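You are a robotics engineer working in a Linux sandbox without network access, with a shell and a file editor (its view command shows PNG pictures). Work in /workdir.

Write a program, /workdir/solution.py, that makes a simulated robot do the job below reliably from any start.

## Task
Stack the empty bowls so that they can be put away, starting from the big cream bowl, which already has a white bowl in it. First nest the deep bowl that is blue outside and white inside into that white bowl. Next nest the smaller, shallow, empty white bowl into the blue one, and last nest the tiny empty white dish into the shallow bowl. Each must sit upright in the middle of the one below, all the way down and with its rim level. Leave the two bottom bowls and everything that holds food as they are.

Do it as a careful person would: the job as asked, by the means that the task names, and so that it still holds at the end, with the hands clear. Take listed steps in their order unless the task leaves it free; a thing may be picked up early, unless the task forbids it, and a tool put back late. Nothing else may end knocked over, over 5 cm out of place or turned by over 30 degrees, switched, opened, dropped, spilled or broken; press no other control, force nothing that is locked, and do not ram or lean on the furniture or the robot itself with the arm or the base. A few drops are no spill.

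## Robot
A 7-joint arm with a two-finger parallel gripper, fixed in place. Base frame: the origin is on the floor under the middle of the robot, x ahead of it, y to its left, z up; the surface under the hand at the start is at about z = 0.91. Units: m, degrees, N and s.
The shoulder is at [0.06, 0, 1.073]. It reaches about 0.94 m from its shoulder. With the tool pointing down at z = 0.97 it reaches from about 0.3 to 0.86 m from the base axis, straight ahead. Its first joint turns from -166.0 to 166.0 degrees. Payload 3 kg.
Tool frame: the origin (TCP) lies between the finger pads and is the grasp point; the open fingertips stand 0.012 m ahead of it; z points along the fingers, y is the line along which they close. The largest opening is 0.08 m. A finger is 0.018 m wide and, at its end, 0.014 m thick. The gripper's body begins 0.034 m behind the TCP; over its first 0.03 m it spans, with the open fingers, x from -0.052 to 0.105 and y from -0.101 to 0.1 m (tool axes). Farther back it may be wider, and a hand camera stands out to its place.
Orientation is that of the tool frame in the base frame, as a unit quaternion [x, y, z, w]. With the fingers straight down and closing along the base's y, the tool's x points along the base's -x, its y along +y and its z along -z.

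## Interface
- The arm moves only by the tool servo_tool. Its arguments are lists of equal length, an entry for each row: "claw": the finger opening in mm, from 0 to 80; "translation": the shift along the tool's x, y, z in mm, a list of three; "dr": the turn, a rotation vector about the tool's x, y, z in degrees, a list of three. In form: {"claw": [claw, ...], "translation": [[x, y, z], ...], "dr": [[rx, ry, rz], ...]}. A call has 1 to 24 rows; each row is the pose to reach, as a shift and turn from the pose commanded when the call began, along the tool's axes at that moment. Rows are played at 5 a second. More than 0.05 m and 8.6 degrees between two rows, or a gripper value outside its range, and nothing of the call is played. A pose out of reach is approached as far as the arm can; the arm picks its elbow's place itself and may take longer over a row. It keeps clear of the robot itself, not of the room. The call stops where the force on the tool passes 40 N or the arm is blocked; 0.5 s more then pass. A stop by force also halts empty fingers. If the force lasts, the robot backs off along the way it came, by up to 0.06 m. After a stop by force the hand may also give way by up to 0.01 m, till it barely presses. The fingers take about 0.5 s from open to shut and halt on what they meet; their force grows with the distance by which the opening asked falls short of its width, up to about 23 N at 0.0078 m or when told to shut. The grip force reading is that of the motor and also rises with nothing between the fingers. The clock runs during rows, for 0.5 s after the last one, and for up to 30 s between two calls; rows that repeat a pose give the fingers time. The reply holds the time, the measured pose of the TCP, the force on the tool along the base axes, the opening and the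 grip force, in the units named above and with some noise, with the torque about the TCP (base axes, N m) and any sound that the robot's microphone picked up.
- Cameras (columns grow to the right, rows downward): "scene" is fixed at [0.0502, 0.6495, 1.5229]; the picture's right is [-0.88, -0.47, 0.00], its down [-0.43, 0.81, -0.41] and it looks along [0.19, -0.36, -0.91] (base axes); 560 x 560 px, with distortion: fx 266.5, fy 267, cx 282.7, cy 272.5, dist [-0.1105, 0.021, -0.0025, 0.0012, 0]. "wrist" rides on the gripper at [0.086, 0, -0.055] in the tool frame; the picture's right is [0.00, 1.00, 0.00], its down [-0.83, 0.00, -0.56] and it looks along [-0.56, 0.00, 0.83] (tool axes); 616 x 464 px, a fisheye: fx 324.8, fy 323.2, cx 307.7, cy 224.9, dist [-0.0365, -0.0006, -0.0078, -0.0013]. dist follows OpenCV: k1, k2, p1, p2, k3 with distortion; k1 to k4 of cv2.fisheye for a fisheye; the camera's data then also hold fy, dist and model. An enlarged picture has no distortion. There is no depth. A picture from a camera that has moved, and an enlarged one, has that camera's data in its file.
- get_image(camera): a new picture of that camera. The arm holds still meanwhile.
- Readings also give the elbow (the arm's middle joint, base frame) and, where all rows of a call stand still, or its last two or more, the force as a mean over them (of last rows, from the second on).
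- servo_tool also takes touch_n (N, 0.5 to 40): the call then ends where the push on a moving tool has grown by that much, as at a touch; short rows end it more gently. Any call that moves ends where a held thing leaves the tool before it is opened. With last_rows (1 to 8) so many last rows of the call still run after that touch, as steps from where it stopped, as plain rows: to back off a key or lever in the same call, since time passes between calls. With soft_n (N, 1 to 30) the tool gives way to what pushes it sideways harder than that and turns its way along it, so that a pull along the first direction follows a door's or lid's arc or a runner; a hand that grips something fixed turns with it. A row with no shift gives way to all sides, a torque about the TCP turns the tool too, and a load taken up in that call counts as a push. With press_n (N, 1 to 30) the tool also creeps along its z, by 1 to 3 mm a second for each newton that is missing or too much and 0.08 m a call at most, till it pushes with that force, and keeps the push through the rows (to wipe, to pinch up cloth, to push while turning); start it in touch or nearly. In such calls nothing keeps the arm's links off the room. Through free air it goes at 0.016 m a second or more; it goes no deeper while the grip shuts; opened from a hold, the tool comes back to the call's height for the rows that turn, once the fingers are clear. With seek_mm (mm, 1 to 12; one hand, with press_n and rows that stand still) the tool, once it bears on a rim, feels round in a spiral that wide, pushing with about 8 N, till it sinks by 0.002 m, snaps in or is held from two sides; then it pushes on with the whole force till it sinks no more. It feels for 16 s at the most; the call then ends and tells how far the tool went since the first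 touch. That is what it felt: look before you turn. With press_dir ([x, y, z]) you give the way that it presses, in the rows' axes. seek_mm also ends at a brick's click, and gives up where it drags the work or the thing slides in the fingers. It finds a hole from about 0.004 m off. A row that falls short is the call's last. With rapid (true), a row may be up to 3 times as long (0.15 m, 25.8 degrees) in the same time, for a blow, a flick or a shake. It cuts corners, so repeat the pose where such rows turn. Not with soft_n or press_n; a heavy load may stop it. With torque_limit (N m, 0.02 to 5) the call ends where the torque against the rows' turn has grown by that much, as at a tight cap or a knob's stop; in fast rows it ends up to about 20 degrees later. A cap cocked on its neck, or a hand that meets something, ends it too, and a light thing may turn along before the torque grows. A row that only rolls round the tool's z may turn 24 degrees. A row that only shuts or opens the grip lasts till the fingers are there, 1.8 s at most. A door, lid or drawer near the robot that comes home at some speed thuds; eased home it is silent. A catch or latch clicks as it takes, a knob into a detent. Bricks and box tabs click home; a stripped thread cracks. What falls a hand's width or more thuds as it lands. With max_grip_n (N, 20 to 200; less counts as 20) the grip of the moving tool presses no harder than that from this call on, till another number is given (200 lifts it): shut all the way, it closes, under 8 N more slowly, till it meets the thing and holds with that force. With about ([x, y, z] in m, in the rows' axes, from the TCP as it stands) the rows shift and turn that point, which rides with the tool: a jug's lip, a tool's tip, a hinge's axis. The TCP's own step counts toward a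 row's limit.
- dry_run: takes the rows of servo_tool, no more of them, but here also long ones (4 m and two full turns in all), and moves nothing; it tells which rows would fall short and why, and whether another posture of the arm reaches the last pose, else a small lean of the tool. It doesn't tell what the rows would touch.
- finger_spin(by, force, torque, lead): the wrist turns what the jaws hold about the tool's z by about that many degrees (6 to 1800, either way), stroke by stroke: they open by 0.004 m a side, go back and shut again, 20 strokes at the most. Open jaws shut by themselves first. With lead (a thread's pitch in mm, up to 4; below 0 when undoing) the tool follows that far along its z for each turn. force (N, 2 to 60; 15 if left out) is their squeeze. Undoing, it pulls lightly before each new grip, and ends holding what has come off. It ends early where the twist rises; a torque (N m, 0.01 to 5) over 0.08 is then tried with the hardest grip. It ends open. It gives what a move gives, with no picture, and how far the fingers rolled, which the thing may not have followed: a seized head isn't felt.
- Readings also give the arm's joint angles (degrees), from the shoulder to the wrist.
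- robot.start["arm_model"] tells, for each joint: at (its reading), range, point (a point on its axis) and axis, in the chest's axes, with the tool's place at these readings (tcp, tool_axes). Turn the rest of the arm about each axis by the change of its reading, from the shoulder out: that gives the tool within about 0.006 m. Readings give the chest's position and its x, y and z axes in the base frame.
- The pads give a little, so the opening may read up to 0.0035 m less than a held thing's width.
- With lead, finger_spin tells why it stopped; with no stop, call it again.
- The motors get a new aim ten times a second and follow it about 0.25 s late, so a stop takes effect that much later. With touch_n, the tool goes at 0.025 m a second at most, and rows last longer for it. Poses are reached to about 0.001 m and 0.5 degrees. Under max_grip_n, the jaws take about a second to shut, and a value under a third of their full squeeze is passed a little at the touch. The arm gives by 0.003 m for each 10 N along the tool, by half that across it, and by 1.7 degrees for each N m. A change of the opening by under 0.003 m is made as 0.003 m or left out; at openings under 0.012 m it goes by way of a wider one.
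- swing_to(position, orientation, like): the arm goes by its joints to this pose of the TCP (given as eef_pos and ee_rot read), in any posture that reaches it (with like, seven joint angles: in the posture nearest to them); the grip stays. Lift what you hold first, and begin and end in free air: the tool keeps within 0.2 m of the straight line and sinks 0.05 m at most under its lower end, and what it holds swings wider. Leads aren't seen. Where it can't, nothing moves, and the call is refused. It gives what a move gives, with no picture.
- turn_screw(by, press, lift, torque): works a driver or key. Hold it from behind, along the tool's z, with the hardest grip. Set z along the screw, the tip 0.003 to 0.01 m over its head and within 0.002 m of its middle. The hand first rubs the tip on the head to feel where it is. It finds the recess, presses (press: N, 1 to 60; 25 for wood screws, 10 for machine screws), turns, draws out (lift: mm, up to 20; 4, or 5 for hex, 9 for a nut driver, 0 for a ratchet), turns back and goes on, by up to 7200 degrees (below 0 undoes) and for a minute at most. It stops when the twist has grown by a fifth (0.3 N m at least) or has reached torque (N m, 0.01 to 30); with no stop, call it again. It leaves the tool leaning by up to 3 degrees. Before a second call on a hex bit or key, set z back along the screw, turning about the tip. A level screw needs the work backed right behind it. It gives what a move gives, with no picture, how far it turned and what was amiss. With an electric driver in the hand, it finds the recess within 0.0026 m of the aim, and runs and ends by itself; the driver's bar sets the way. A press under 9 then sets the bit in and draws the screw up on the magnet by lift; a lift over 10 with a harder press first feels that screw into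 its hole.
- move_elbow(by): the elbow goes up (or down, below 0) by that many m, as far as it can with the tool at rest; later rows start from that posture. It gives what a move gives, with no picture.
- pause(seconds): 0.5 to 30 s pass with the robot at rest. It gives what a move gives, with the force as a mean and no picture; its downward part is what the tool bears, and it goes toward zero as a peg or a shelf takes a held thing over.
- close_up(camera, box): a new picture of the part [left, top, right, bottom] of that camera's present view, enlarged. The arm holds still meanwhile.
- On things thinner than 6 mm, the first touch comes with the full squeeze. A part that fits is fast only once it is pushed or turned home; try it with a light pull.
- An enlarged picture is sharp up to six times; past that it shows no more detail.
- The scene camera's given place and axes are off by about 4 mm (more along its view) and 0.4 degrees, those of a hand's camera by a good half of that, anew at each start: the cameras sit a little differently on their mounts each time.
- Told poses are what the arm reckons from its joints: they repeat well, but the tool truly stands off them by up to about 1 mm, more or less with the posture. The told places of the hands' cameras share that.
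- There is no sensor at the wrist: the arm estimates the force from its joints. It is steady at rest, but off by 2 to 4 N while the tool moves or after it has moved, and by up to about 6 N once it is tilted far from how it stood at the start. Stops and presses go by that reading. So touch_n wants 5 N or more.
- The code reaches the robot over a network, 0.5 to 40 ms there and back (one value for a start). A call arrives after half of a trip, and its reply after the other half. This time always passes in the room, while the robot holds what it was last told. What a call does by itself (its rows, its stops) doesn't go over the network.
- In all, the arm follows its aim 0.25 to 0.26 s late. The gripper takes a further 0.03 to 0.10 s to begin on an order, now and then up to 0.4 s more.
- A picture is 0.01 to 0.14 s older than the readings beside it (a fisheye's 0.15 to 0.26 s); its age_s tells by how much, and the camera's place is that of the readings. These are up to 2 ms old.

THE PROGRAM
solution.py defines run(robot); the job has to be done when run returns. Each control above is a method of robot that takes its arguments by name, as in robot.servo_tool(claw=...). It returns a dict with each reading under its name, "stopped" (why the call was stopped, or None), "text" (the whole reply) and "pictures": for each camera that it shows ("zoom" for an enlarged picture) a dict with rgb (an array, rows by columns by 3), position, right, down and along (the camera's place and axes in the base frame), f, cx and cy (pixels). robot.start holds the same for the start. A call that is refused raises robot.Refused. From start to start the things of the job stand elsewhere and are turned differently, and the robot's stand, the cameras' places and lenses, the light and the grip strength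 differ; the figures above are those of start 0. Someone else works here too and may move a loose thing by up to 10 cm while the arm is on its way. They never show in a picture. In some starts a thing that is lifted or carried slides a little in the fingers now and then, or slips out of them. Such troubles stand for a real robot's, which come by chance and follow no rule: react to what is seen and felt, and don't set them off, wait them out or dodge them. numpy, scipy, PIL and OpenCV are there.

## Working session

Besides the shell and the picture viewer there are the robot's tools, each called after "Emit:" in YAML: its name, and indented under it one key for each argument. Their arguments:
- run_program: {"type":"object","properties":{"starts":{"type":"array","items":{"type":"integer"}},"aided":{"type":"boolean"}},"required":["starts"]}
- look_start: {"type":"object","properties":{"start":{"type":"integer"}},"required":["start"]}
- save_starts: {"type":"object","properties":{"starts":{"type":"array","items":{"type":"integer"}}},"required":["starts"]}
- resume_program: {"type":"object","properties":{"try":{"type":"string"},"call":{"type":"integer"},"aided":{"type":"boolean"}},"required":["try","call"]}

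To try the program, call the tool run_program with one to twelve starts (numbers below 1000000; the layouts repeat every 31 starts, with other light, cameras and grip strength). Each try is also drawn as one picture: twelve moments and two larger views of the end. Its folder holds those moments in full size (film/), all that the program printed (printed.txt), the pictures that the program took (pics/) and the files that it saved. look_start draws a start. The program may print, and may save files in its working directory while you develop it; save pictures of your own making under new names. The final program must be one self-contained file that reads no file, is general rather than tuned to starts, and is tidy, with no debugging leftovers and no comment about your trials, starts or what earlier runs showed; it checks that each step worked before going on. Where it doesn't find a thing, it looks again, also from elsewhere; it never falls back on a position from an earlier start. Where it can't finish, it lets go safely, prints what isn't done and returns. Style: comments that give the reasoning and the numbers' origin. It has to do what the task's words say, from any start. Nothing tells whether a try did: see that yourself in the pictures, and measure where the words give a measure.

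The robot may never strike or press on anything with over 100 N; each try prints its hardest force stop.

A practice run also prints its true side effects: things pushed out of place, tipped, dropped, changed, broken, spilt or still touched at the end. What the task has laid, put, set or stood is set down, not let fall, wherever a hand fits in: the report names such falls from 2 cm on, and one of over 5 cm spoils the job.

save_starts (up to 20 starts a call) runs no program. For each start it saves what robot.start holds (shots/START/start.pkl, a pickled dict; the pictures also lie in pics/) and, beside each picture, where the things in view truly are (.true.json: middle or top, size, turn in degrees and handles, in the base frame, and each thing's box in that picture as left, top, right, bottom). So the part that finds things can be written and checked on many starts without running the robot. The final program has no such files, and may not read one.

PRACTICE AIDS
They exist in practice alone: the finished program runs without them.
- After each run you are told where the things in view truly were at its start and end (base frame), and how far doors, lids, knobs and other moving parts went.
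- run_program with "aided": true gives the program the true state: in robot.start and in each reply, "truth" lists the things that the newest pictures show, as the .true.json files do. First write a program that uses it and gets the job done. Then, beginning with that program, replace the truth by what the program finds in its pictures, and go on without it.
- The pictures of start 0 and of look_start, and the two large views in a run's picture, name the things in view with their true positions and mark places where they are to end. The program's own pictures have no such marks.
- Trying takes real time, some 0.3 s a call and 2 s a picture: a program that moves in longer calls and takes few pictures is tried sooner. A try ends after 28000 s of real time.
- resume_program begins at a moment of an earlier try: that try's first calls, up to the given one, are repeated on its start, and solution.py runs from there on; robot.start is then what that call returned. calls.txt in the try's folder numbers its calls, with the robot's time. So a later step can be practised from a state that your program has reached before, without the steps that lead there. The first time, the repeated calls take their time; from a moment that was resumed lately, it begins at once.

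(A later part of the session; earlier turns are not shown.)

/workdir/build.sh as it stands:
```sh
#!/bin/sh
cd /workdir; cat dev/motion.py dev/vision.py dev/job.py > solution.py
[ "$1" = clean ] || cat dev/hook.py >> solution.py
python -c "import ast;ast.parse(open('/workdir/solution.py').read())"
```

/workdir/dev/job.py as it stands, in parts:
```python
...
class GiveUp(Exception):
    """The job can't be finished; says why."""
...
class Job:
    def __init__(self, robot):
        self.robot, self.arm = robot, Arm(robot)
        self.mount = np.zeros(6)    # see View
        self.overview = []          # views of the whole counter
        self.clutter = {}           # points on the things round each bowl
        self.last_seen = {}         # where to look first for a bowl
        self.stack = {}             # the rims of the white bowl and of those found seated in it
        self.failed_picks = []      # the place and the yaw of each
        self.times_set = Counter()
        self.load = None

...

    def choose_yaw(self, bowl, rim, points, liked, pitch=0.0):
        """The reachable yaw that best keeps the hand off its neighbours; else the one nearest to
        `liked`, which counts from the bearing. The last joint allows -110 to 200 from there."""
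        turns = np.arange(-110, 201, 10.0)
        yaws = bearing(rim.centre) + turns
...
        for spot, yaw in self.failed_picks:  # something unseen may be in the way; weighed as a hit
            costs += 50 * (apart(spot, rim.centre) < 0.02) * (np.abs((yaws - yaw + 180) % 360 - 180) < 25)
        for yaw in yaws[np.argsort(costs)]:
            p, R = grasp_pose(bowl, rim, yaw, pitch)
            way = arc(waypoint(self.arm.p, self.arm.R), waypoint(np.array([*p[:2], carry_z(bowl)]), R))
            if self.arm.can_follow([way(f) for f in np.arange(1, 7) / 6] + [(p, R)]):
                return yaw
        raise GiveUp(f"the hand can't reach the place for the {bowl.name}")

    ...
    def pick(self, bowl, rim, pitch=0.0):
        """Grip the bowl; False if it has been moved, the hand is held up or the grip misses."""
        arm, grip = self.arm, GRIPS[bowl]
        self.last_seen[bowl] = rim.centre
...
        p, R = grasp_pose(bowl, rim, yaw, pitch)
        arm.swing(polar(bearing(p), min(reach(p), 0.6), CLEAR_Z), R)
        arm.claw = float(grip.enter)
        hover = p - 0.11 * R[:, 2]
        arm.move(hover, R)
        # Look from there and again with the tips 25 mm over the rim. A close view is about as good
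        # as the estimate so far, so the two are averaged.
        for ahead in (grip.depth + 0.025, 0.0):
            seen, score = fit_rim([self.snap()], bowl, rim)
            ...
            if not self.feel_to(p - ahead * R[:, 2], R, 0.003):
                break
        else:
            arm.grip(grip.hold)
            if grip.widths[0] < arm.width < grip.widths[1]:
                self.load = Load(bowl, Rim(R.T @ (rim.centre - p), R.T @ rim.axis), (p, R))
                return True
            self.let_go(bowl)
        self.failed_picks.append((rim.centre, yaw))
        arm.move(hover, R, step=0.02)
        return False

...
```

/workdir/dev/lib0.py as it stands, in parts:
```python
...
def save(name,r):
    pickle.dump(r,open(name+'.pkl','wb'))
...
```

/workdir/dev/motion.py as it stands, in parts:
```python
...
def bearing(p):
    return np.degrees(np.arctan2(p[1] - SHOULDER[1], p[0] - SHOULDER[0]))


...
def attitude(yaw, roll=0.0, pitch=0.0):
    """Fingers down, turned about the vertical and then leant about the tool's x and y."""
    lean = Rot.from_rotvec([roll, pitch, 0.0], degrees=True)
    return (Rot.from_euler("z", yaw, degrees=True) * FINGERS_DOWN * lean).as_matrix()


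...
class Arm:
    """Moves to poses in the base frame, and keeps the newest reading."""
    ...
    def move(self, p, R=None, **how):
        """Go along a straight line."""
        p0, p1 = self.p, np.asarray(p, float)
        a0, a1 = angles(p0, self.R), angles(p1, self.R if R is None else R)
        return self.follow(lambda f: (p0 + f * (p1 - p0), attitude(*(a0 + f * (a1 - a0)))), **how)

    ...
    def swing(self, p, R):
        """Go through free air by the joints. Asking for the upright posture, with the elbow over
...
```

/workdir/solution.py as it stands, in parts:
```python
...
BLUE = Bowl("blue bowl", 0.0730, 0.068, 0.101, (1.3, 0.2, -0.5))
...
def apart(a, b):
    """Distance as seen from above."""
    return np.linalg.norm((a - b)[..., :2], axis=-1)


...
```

View /workdir/pics/a.png

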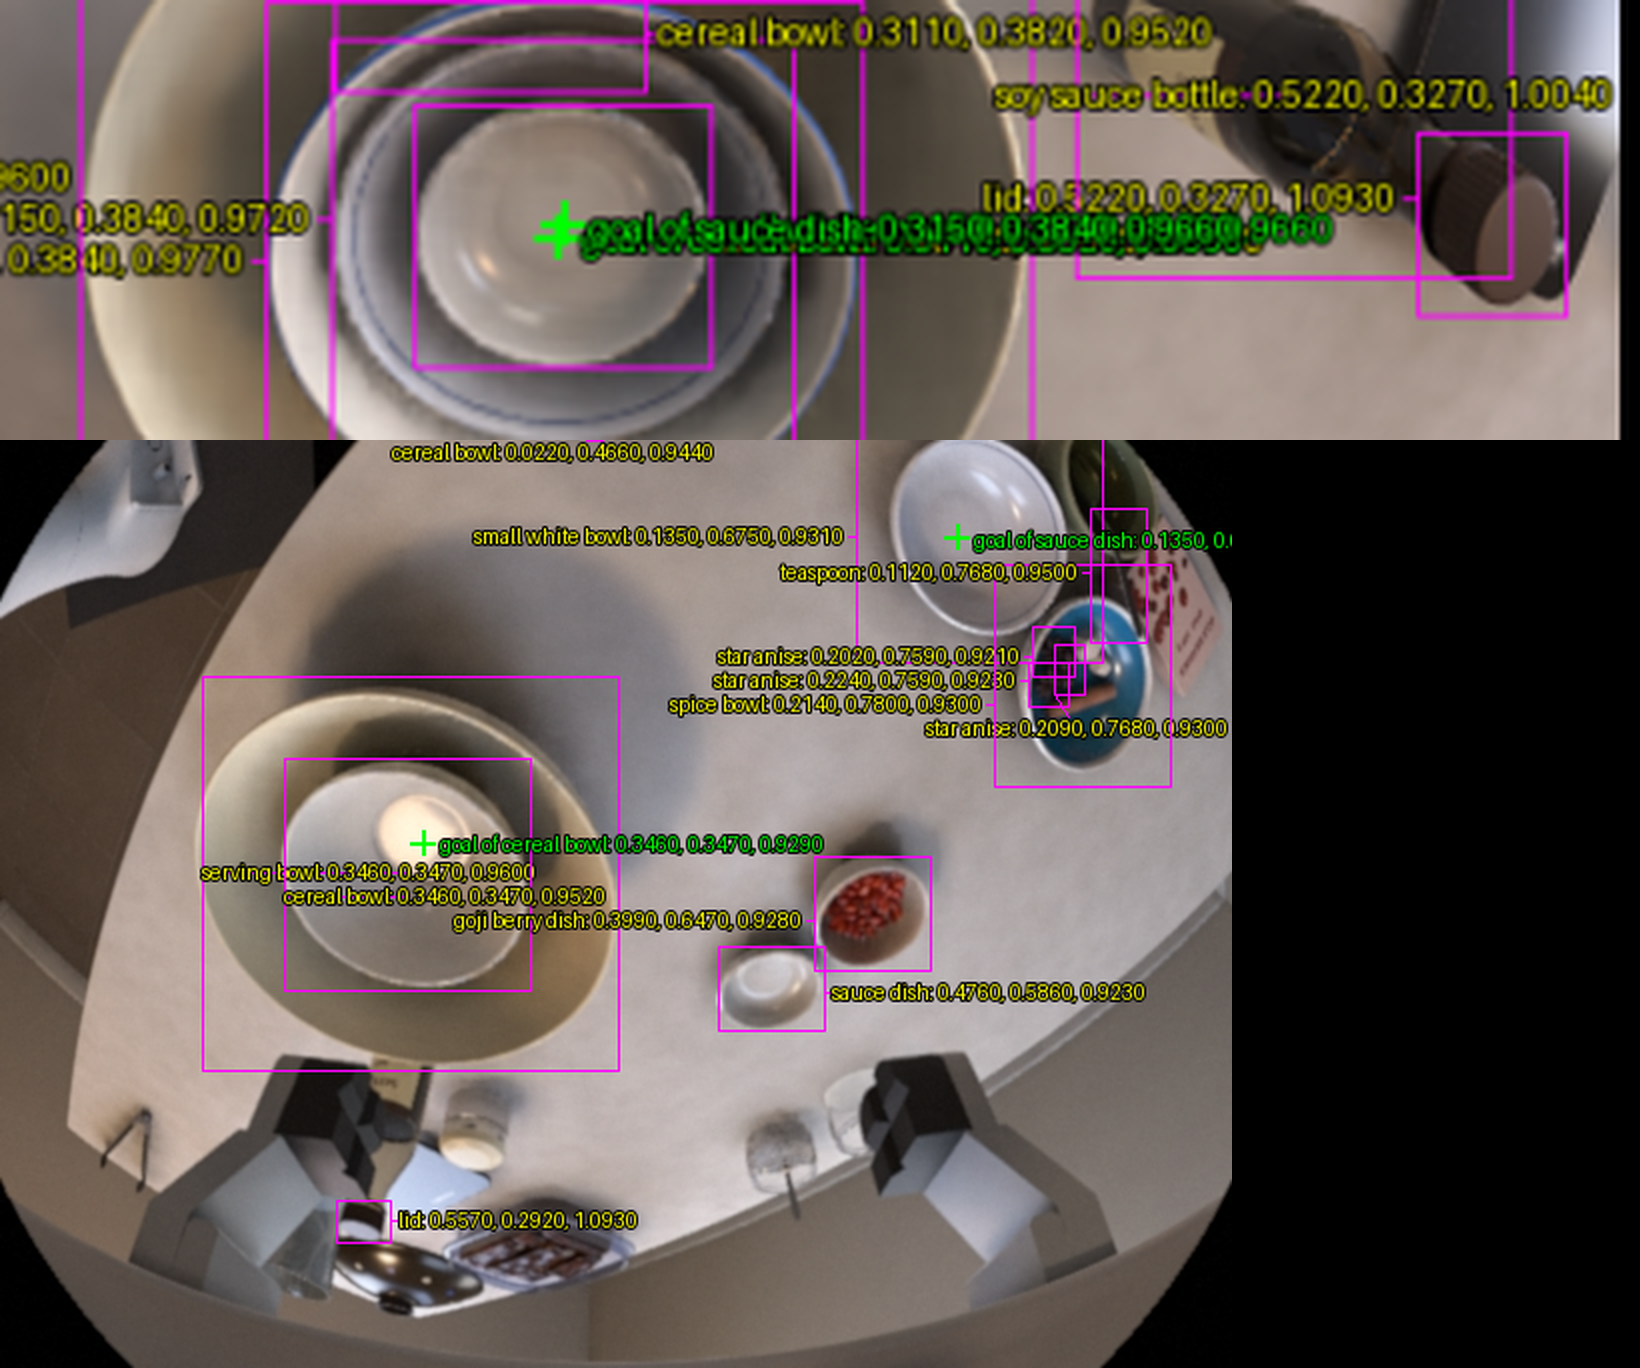

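```bash
cd /workdir && python - <<'E'
from PIL import Image
b=Image.open('start0/pics/000_scene.png').convert('RGB'); print(b.size)
b.crop((0,140,560,460)).resize((1680,960),Image.LANCZOS).save('pics/a.png')
E
grep -v -E "sight|^ *[0-9.]+ +fit|put_back" runs/035_start3/notes.txt | awk '$1>70 && $1<135' | cut -c1-180; cat dev/prof.py | head -50
```

```text
(560, 560)
  71.3 #16 feel_to [0.001, 0.542, 1.013] .. 0.00 -> True w 30.4 tcp [0.0013, 0.5422, 1.0136]
  77.2 #17 feel_to [0.009, 0.531, 0.971] .. 0.00 -> True w 30.4 tcp [0.0085, 0.53, 0.9709]
  78.1 #17 pick blue Rim([0.046, 0.469, 0.978],0.0) -> True w 3.3 tcp [0.0087, 0.5301, 0.9714]
  82.2 #17 choose_yaw blue Rim([0.346, 0.346, 1.011],0.0) .. 0.00 -> 40.45 
  87.3 #18 stack_shift blue -> [0.0, 0.0, 0.0] held [0.3464, 0.3474, 1.1047] tilt 0.4 err [1.5, -0.8, -0.3] true tilt 3 w 3.3
  89.1 INJ drop blue bowl [0.3, 0.4013, 1.0675]
  92.5 #18 place -> None 
 109.3 #21 inspect blue [0.346, 0.347, 1.046] -> Rim([0.346, 0.348, 1.011],0.3) [0.3465, 0.3484, 1.0106] tilt 0.3 err [-0.3, -0.6, -0.4] true tilt 0
 109.3 #21 misfit blue Rim([0.346, 0.348, 1.011],0.3) -> 0.44 
 109.3 #21 leads sh -> [[0.135, 0.672, 0.953],[0.138, 0.671, 0.953],[0.529, 0.255, 0.95]] 
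 120.6 #24 inspect sh [0.135, 0.672, 0.953] -> Rim([0.135, 0.674, 0.95],0.0) [0.1348, 0.6738, 0.9495] tilt 0.0 err [-0.2, -1.2, -0.5] true tilt 0
 120.6 #24 misfit sh Rim([0.135, 0.674, 0.95],0.0) -> 77.63 
 120.6 #24 choose_yaw sh Rim([0.135, 0.674, 0.95],0.0) .. 0 0.00 -> 113.66 
 127.8 MOVED sh [0.135, 0.675, 0.931] [0.068, 0.601, 0.931] 0 tcp [0.1347, 0.6746, 1.0534]
 132.9 #25 feel_to [0.135, 0.675, 0.986] .. 0.00 -> True w 55.1 tcp [0.1339, 0.6751, 0.987]
import sys; sys.path.insert(0,'/workdir/dev')
from lib0 import *
from PIL import Image
def rays(pic,uv):
    uv=np.asarray(uv,float)
    a=(uv[:,0]-pic['cx'])/pic['f']; b=(uv[:,1]-pic['cy'])/pic['f']
    return np.outer(a,pic['right'])+np.outer(b,pic['down'])+pic['along']
pic=pickle.load(open('runs/003_start0/bluez.pkl','rb'))['pictures']['zoom']
im=pic['rgb'].astype(int)
m=(im[...,2]>im[...,0]+12)
pts=[]
for v in range(175,396,2):
    u=np.where(m[v,300:560])[0]
    if len(u): pts.append((u.max()+300.5,v))
def prof(pic,pts,c,zs):
    d=rays(pic,pts); o=pic['position']; out=[]
    for z in zs:
        t=(z-o[2])/d[:,2]; P=o[:2]+t[:,None]*d[:,:2]
        out.append(np.linalg.norm(P-c,axis=1).min())
    return np.array(out)
# side-on: the closest approach of each ray to the axis
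def near(pic,pts,c):
    d=rays(pic,pts); o=pic['position']
    t=((c-o[:2])*d[:,:2]).sum(1)/(d[:,:2]**2).sum(1); P=o+t[:,None]*d
    return np.linalg.norm(P[:,:2]-c,axis=1),P[:,2]
r,z=near(pic,pts,np.array([0.022,0.466]))
for a,b in zip(r[::4],z[::4]): print(round(a*1000,1),round((b-.91)*1000,1),end=' | ')
out=Image.new('RGB',(1232,1232))
for i,n in enumerate(['dish','shallow']):
    p=pickle.load(open(f'runs/003_start0/{n}z.pkl','rb'))['pictures']['zoom']
    im=cv2.resize(p['rgb'][150:458],None,fx=2,fy=2,interpolation=cv2.INTER_CUBIC)
    for x in range(0,1232,100): cv2.line(im,(x,0),(x,616),(0,255,0),1); cv2.putText(im,str(x//2),(x+2,12),0,.4,(255,0,0))
    for y in range(0,616,100): cv2.line(im,(0,y),(1232,y),(0,255,0),1); cv2.putText(im,str(y//2+150),(2,y+24),0,.4,(255,0,0))
    out.paste(Image.fromarray(im),(0,616*i))
out.save('pics/a.png')
print()
p=pickle.load(open(f'runs/003_start0/dishz.pkl','rb'))['pictures']['zoom']
from scipy.interpolate import CubicSpline
def dense(pts):
    pts=np.array(pts,float); return CubicSpline(np.arange(len(pts)),pts)(np.linspace(0,len(pts)-1,200))
zs=np.arange(0.912,0.938,0.002)
print('dish',[(round((z-.91)*1000),round(r*1000,1)) for z,r in zip(zs,prof(p,dense([(119,365),(125,345),(135,322),(150,297),(175,270),(200,253),(240,237),(300,228)]),np.array([0.476,0.586]),zs))])
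R=pickle.load(open(f'runs/003_start0/shallow.pkl','rb')); print([t for t in R['truth'] if t['name']=='small white bowl'])
p=pickle.load(open(f'runs/003_start0/shallowz.pkl','rb'))['pictures']['zoom']
zs=np.arange(0.912,0.954,0.003)
for pts in ([(83,352),(90,325),(102,298),(120,268),(140,245),(165,225),(200,208),(250,196)],[(546,352),(538,325),(527,298),(508,267),(490,246),(460,222),(420,204)]):
    print('sh',[(round((z-.91)*1000),round(r*1000,1)) for z,r in zip(zs,prof(p,dense(pts),np.array([0.135,0.675]),zs))])
```

View /workdir/pics/a.png

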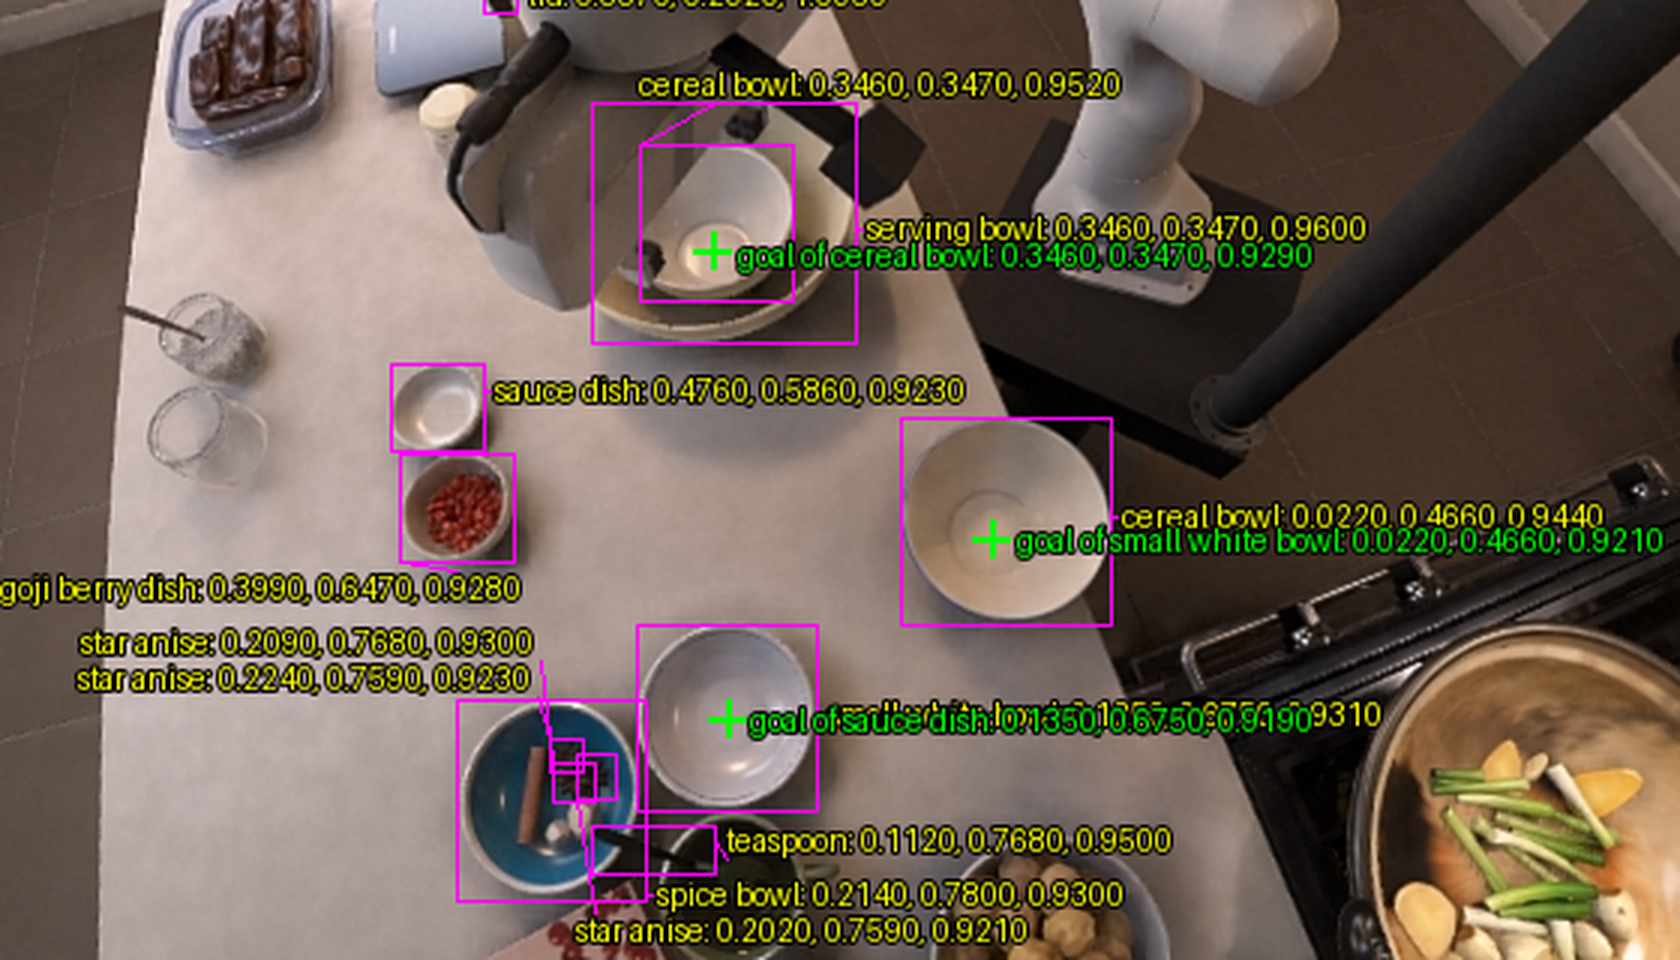

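```bash
cd /workdir && awk '$2>107 && $2<112' runs/035_start3/calls.txt; cat dev/motion.py > solution.py; cat >> solution.py <<'E'
def run(robot):
    arm=Arm(robot)
    def truth(tag):
        r=robot.get_image(camera='scene'); r2=robot.get_image(camera='wrist')
        T={(t['name'],t['centre'][2]>0.96):t for t in r.get('truth',[])+r2.get('truth',[]) if 'centre' in t and t['name']=='cereal bowl'}
        print(tag,arm.p,arm.reading['wrist_force'],[(t['centre'],t['tilt'],t['foot_top_z']) for t in T.values()])
    c=np.array([0.3465,0.3475,0])
    R=attitude(bearing(c))
    arm.swing(c+[0,0,1.15],R); truth('before')
    # pinch the wall as usual, centre it, press and twist a little
    yaw=bearing(c); R=attitude(yaw,18)
    p=c+[0,0,1.011]+attitude(yaw)[:,1]*0.0735+R[:,2]*0.007
    arm.claw=0.0
    R0=attitude(yaw)
    arm.move(c+[0,0,1.06],R0)
    arm.move(c+[0,0,1.02],R0,step=0.005,touch_n=5); print('body on rim?',arm.p,arm.reading['stopped'])
    arm.move(c+[0,0,0.95],R0,step=0.005,touch_n=6); print('touch',arm.p,arm.reading['stopped'])
    arm.reading=robot.servo_tool(claw=[0]*20,translation=[[0,0,0]]*20,dr=[[0,0,0]]*20,press_n=28); truth('press 28')
    T=[[3*np.cos(k*np.pi/4),3*np.sin(k*np.pi/4),0] for k in range(23)]+[[0,0,0]]
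    arm.reading=robot.servo_tool(claw=[0]*24,translation=T,dr=[[0,0,5*np.sin(k*np.pi/6)] for k in range(1,25)],press_n=20); truth('wiggle')
    arm.move(c+[0,0,1.15],R0,step=0.01); truth('after')
E
```

```text
80 108.3 s swing_to
81 109.3 s pause
82 109.3 s get_image
```

Emit:
resume_program:
  try: "035_start3"
  call: 82
  aided: true

```text
start 3: the program ran to its end; ended at 140 s after 16 calls; force stops 0; side effects: none; picture: runs/036_start3/film.png
truly, at the start (base frame, m): cereal bowl middle [0.046, 0.47, 0.944], turned 15.0 degrees; rice bowl top [0.346, 0.347, 0.926], turned -45.0 degrees; small white bowl middle [0.135, 0.675, 0.931], turned -45.0 degrees; rice bowl top [0.046, 0.47, 0.918], turned 15.0 degrees; sauce dish middle [0.244, 0.543, 0.923], turned -101.0 degrees; white bowl top [0.135, 0.675, 0.916], turned -45.0 degrees; lid middle [-0.01, 0.81, 1.163], turned -42.0 degrees; peeled chestnut middle [-0.111, 0.672, 0.963], turned -159.0 degrees; peeled chestnut middle [-0.087, 0.675, 0.952], turned -143.0 degrees; peeled chestnut middle [-0.123, 0.694, 0.973], turned 136.0 degrees; peeled chestnut middle [-0.09, 0.701, 0.966], turned -50.0 degrees; peeled chestnut middle [-0.067, 0.706, 0.962], turned -152.0 degrees; peeled chestnut middle [-0.105, 0.67, 0.94], turned -28.0 degrees; peeled chestnut middle [-0.135, 0.663, 0.944], turned 141.0 degrees; peeled chestnut middle [-0.112, 0.719, 0.973], turned -144.0 degrees; peeled chestnut middle [-0.146, 0.71, 0.973], turned 82.0 degrees
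truly, at the end (base frame, m): cereal bowl middle [0.349, 0.35, 0.977], turned 21.0 degrees; rice bowl top [0.348, 0.35, 0.926], turned -45.0 degrees; small white bowl middle [0.135, 0.675, 0.931], turned -45.0 degrees; rice bowl top [0.349, 0.35, 0.951], turned 21.0 degrees; sauce dish middle [0.244, 0.543, 0.923], turned -101.0 degrees; white bowl top [0.135, 0.675, 0.916], turned -45.0 degrees; serving bowl middle [0.346, 0.347, 0.96], turned -45.0 degrees; cereal bowl middle [0.348, 0.35, 0.952], turned -45.0 degrees; lid middle [0.557, 0.292, 1.093], turned -45.0 degrees; soy sauce bottle middle [0.557, 0.292, 1.004], turned -45.0 degrees; dial middle [0.65, 0.34, 0.958], turned to 0.0 degrees (shut 0.0, open 355.0); kitchen timer middle [0.65, 0.34, 0.927], turned -35.0 degrees; goji berry dish middle [0.399, 0.647, 0.928], turned -45.0 degrees
truly, parts that move: dial turns from 0 (shut) to 355 (open) degrees: 0 at the start, 0 to 0 on the way, 0 at the end; cutlery drawer slides from 0 (shut) to 420 (open) mm: 0 at the start, 0 to 0 on the way, 0 at the end
before [0.3462 0.3474 1.1503] [-1.8, -0.1, 0.7] [([0.347, 0.349, 0.977], 0, [0.943, 1.011]), ([0.346, 0.346, 0.952], 0, [0.918, 0.986])]
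body on rim? [0.3466 0.3482 1.0203] None
touch [0.3467 0.3476 0.9761] stopped in row 15: the force on the tool changed by as much as was asked; the commanded pose now lies on the row's line, as far along as the tool got
press 28 [0.3474 0.3482 0.9761] [-4.8, -4.8, 29.2] [([0.348, 0.349, 0.977], 0, [0.942, 1.011]), ([0.346, 0.347, 0.952], 0, [0.918, 0.986])]
wiggle [0.3491 0.349  0.9762] [1.0, -1.7, 18.9] [([0.35, 0.351, 0.977], 0, [0.942, 1.011]), ([0.348, 0.35, 0.952], 0, [0.918, 0.986])]
after [0.3469 0.3476 1.1502] [-1.4, -0.9, -1.9] [([0.349, 0.35, 0.977], 0, [0.943, 1.011]), ([0.348, 0.35, 0.952], 0, [0.918, 0.986])]
```

```bash
cd /workdir && python - <<'E'
p='dev/job.py'; s=open(p).read()
def rep(a,b):
    global s
    assert s.count(a)==1,(a,s.count(a)); s=s.replace(a,b)
rep('''    def choose_yaw(self, bowl, rim, points, liked, pitch=0.0):
        """The reachable yaw that best keeps the hand off its neighbours; else the one nearest to
        `liked`, which counts from the bearing. The last joint allows -110 to 200 from there."""
''','''    def choose_yaw(self, bowl, rim, points, liked, pitch=0.0, shunned=()):
        """The reachable yaw that best keeps the hand off its neighbours; else the one nearest to
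        `liked`, which counts from the bearing. The last joint allows -110 to 200 from there.
        A hit costs some 50 or more, and so does a shunned yaw; the longest turn costs only 16."""
''')
rep('''        for spot, yaw in self.failed_picks:  # something unseen may be in the way; weighed as a hit
            costs += 50 * (apart(spot, rim.centre) < 0.02) * (np.abs((yaws - yaw + 180) % 360 - 180) < 25)
''','''        for yaw in shunned:
            costs += 50 * (np.abs((yaws - yaw + 180) % 360 - 180) < 25)
''')
rep('''        self.failed_picks = []      # the place and the yaw of each
''','''        self.failed_picks = []      # the bowl, the place and the yaw of each
''')
rep('''        yaw = self.choose_yaw(bowl, rim, self.clutter[bowl], 30 if bowl is BLUE else 0, pitch)
''','''        # Where a pick has failed, something unseen may be in the way, so other yaws are tried.
        failed = [yaw for b, spot, yaw in self.failed_picks if b is bowl and apart(spot, rim.centre) < 0.02]
        if len(failed) >= 5:
            raise GiveUp(f"the {bowl.name} can't be gripped as it lies")
        yaw = self.choose_yaw(bowl, rim, self.clutter[bowl], 30 if bowl is BLUE else 0, pitch, failed)
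''')
rep('''self.failed_picks.append((rim.centre, yaw))''','''self.failed_picks.append((bowl, rim.centre, yaw))''')
open(p,'w').write(s)
E
./build.sh clean; awk 'length>120' solution.py; cp solution.py old/clean_v2.py; sed -n '/def choose_yaw/,$p' solution.py; python - <<'E'
import ast,re
src=open('/workdir/solution.py').read(); t=ast.parse(src)
names=[n.name for n in ast.walk(t) if isinstance(n,(ast.FunctionDef,ast.ClassDef))]+[x.id for n in t.body if isinstance(n,ast.Assign) for y in n.targets for x in ast.walk(y) if isinstance(x,ast.Name)]+[a.asname or a.name for n in t.body if isinstance(n,(ast.Import,ast.ImportFrom)) for a in n.names]
print('unused:',[n for n in names if len(re.findall(r'\b'+n+r'\b',src))<2])
E
```

```text
    def choose_yaw(self, bowl, rim, points, liked, pitch=0.0, shunned=()):
        """The reachable yaw that best keeps the hand off its neighbours; else the one nearest to
        `liked`, which counts from the bearing. The last joint allows -110 to 200 from there.
        A hit costs some 50 or more, and so does a shunned yaw; the longest turn costs only 16."""
        turns = np.arange(-110, 201, 10.0)
        yaws = bearing(rim.centre) + turns
        costs = [crowding(points, *grasp_pose(bowl, rim, yaw, pitch)) for yaw in yaws] + ((turns - liked) / 50) ** 2
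        for yaw in shunned:
            costs += 50 * (np.abs((yaws - yaw + 180) % 360 - 180) < 25)
        for yaw in yaws[np.argsort(costs)]:
            p, R = grasp_pose(bowl, rim, yaw, pitch)
            way = arc(waypoint(self.arm.p, self.arm.R), waypoint(np.array([*p[:2], carry_z(bowl)]), R))
            if self.arm.can_follow([way(f) for f in np.arange(1, 7) / 6] + [(p, R)]):
                return yaw
        raise GiveUp(f"the hand can't reach the place for the {bowl.name}")

    def held_rim(self):
        return Rim(self.arm.p + self.arm.R @ self.load.rim.centre, self.arm.R @ self.load.rim.axis)

    def notice_slip(self):
        """The load is gone if the robot says so, or if the fingers have run to their stop."""
        arm = self.arm
        if self.load and ("left the tool" in (arm.reading["stopped"] or "") or abs(arm.width - arm.claw) < 1.0):
            self.last_seen[self.load.bowl] = self.held_rim().centre
            self.load = None

    def carry(self, p, R, step):
        """Move with the load; False if it slipped out or the way was blocked."""
        arrived = self.arm.move(p, R, step=step)
        self.notice_slip()
        return arrived and bool(self.load)

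    def feel_to(self, p, R, slack):
        """Creep on till a touch; True if that ends within `slack` of p. 5 N, the least that the arm
        can feel, is also reached by noise, so a stop counts only if another push gets no farther."""
        arm, load = self.arm, self.load
        for _ in range(6):
            before = arm.p
            arm.move(p, R, step=0.005, touch_n=5)
            self.notice_slip()
            if np.linalg.norm(arm.p - p) < slack:
                return True
            if np.linalg.norm(arm.p - before) < 0.002 or self.load is not load:
                break
        return False

    def let_go(self, bowl):
        """Spread fingers are wedged in their bowl, and flick it aside unless they come off slowly."""
        arm = self.arm
        arm.grip(GRIPS[bowl].leave, step=80.0 if bowl is BLUE else 2.0)
        self.load = None
        arm.move(arm.p - 0.05 * arm.R[:, 2], step=0.012)

    def pick(self, bowl, rim, pitch=0.0):
        """Grip the bowl; False if it has been moved, the hand is held up or the grip misses."""
        arm, grip = self.arm, GRIPS[bowl]
        self.last_seen[bowl] = rim.centre
        # Where a pick has failed, something unseen may be in the way, so other yaws are tried.
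        failed = [yaw for b, spot, yaw in self.failed_picks if b is bowl and apart(spot, rim.centre) < 0.02]
        if len(failed) >= 5:
            raise GiveUp(f"the {bowl.name} can't be gripped as it lies")
        yaw = self.choose_yaw(bowl, rim, self.clutter[bowl], 30 if bowl is BLUE else 0, pitch, failed)
        p, R = grasp_pose(bowl, rim, yaw, pitch)
        arm.swing(polar(bearing(p), min(reach(p), 0.6), CLEAR_Z), R)
        arm.claw = float(grip.enter)
        hover = p - 0.11 * R[:, 2]
        arm.move(hover, R)
        # Look from there and again with the tips 25 mm over the rim. A close view is about as good
        # as the estimate so far, so the two are averaged.
        for ahead in (grip.depth + 0.025, 0.0):
            seen, score = fit_rim([self.snap()], bowl, rim)
            if score < 0.35 or np.linalg.norm(seen.centre - rim.centre) > 0.005:
                break
            rim = Rim(rim.centre + (seen.centre - rim.centre) * [0.5, 0.5, 0], rim.axis)
            p, R = grasp_pose(bowl, rim, yaw, pitch)
            arm.move(p + R[:, 2] * ((arm.p - p) @ R[:, 2]), R)
            if not self.feel_to(p - ahead * R[:, 2], R, 0.003):
                break
        else:
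            arm.grip(grip.hold)
            if grip.widths[0] < arm.width < grip.widths[1]:
                self.load = Load(bowl, Rim(R.T @ (rim.centre - p), R.T @ rim.axis), (p, R))
                return True
            self.let_go(bowl)
        self.failed_picks.append((bowl, rim.centre, yaw))
        arm.move(hover, R, step=0.02)
        return False

    def lift(self):
        """Straight up to the carrying height, slowly till the bowl is free."""
        arm, z = self.arm, carry_z(self.load.bowl)
        return arm.p[2] > z - 0.005 or (self.carry(arm.p + 0.025 * UP, arm.R, 0.012)
                                        and self.carry([*arm.p[:2], max(z, arm.p[2])], arm.R, 0.025))

    def set_down(self, p, R, slack):
        """Lower the load to this pose of the hand, and let go once it is felt to stand, unless that
        is over `slack` too high. The aim lies 5 mm deeper, which the arm's give takes up."""
        arm, bowl = self.arm, self.load.bowl
        self.last_seen[bowl] = p + R @ self.load.rim.centre
        if self.carry(p + 0.035 * UP, R, 0.015):
            self.feel_to(p - 0.005 * UP, R, 0.009)
        if self.load and arm.p[2] < p[2] + slack:
            if bowl is not BLUE:
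                arm.move(arm.p + 0.0015 * UP, R)  # 5 N of push is 1.5 mm of give
            self.let_go(bowl)

    def place(self):
        """Carry the load over the stack, check that the stack is still there, and set it in."""
        arm, (bowl, held, (p, R)) = self.arm, self.load
        if not self.lift():
            return

        def seat():
            return level(self.stack[BELOW[bowl]].centre, bowl.nested)
        yaw = self.choose_yaw(bowl, seat(), self.clutter[WHITE], np.clip(angles(p, R)[0] - bearing(p), 0, 90))
        R = attitude(yaw, GRIPS[bowl].roll)
        R = tipping(R @ held.axis).T @ R  # levels the bowl
        # Places beside and above, from which to look if the load hides a stack that has been moved.
        asides = [attitude(yaw) @ [x, y, -0.07] for x, y in ((0.1, 0), (0, 0.1), (0, -0.1), (-0.1, 0))]
        aside = np.zeros(3)
        for _ in range(8):
            p = seat().centre - R @ held.centre
            if not self.carry(np.array([*p[:2], carry_z(bowl)]) + aside, R, 0.03):
                return
            shift = self.stack_shift(bowl)
            if shift is None:
                if not asides:
                    return
                aside = asides.pop(0)
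            elif shift.any() or aside.any():
                self.stack = {b: Rim(rim.centre + shift, rim.axis) for b, rim in self.stack.items()}
                aside = np.zeros(3)
            else:
                # A bowl that has slid in the fingers lands early, but by less than the grip's depth.
                self.times_set[bowl] += 1
                self.set_down(p, R, GRIPS[bowl].depth)
                return

    def draw_clear(self, bowl, rim):
        """Move the dish a little away from the cream bowl. Leant by 20 degrees the hand fits there,
        with its camera still 2 cm over the counter; but so held, the dish can't go into the stack."""
        away = (rim.centre - self.stack[WHITE].centre) * [1, 1, 0]
        if self.pick(bowl, rim, pitch=-20):
            p, R = self.load.home
            self.load = self.load._replace(home=(p + away * ((HAND_ROOM + 0.01) / np.linalg.norm(away) - 1), R))

    def put_back(self):
        """Set a bowl that is still in the hand down at its home, or as near as the arm gets."""
        if self.load:
            self.lift()
        if self.load:
            p, R = self.load.home
            self.carry([*p[:2], carry_z(self.load.bowl)], R, 0.03)
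            if self.load:
                self.set_down(np.array([*self.arm.p[:2], p[2]]), self.arm.R, np.inf)

    # The plan.

    def left(self):
        return [bowl for bowl in ORDER if bowl not in self.stack]

    def work(self):
        """Each round looks at the next bowl, and either finds it seated or sets it into the stack.
        So a bowl that was moved, missed, dropped or badly set is simply met again in the next one."""
        if not self.arm.leave_start():
            raise GiveUp("the arm found no way to the counter")
        self.stack[WHITE] = self.search(WHITE, self.inspect_base)
        for _ in range(24):  # two rounds a bowl if all goes well
            bowl = self.left()[0]
            rim = self.search(bowl, self.inspect)
            if self.left()[0] is not bowl:
                continue
            # A small misfit that outlasts new settings is the views' own error, and is let pass.
            if self.misfit(bowl, rim) < np.clip(0.75 + 0.25 * self.times_set[bowl], 1.0, 1.5):
                self.stack[bowl] = rim
                if not self.left():
                    return
            elif bowl is DISH and CREAM.radius < apart(rim.centre, self.stack[WHITE].centre) < HAND_ROOM:
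                self.draw_clear(bowl, rim)
            elif self.pick(bowl, rim):
                self.place()
            self.put_back()
        raise GiveUp(f"the {self.left()[0].name} could not be set level in the middle")


def run(robot):
    job = Job(robot)
    try:
        job.work()
        print("Done: all three bowls are nested.")
    except (GiveUp, robot.Refused) as why:
        print(f"Not done: {', '.join(bowl.name for bowl in job.left())} not nested, because {why}.")
    finally:
        job.put_back()
        job.rise()
unused: []
```

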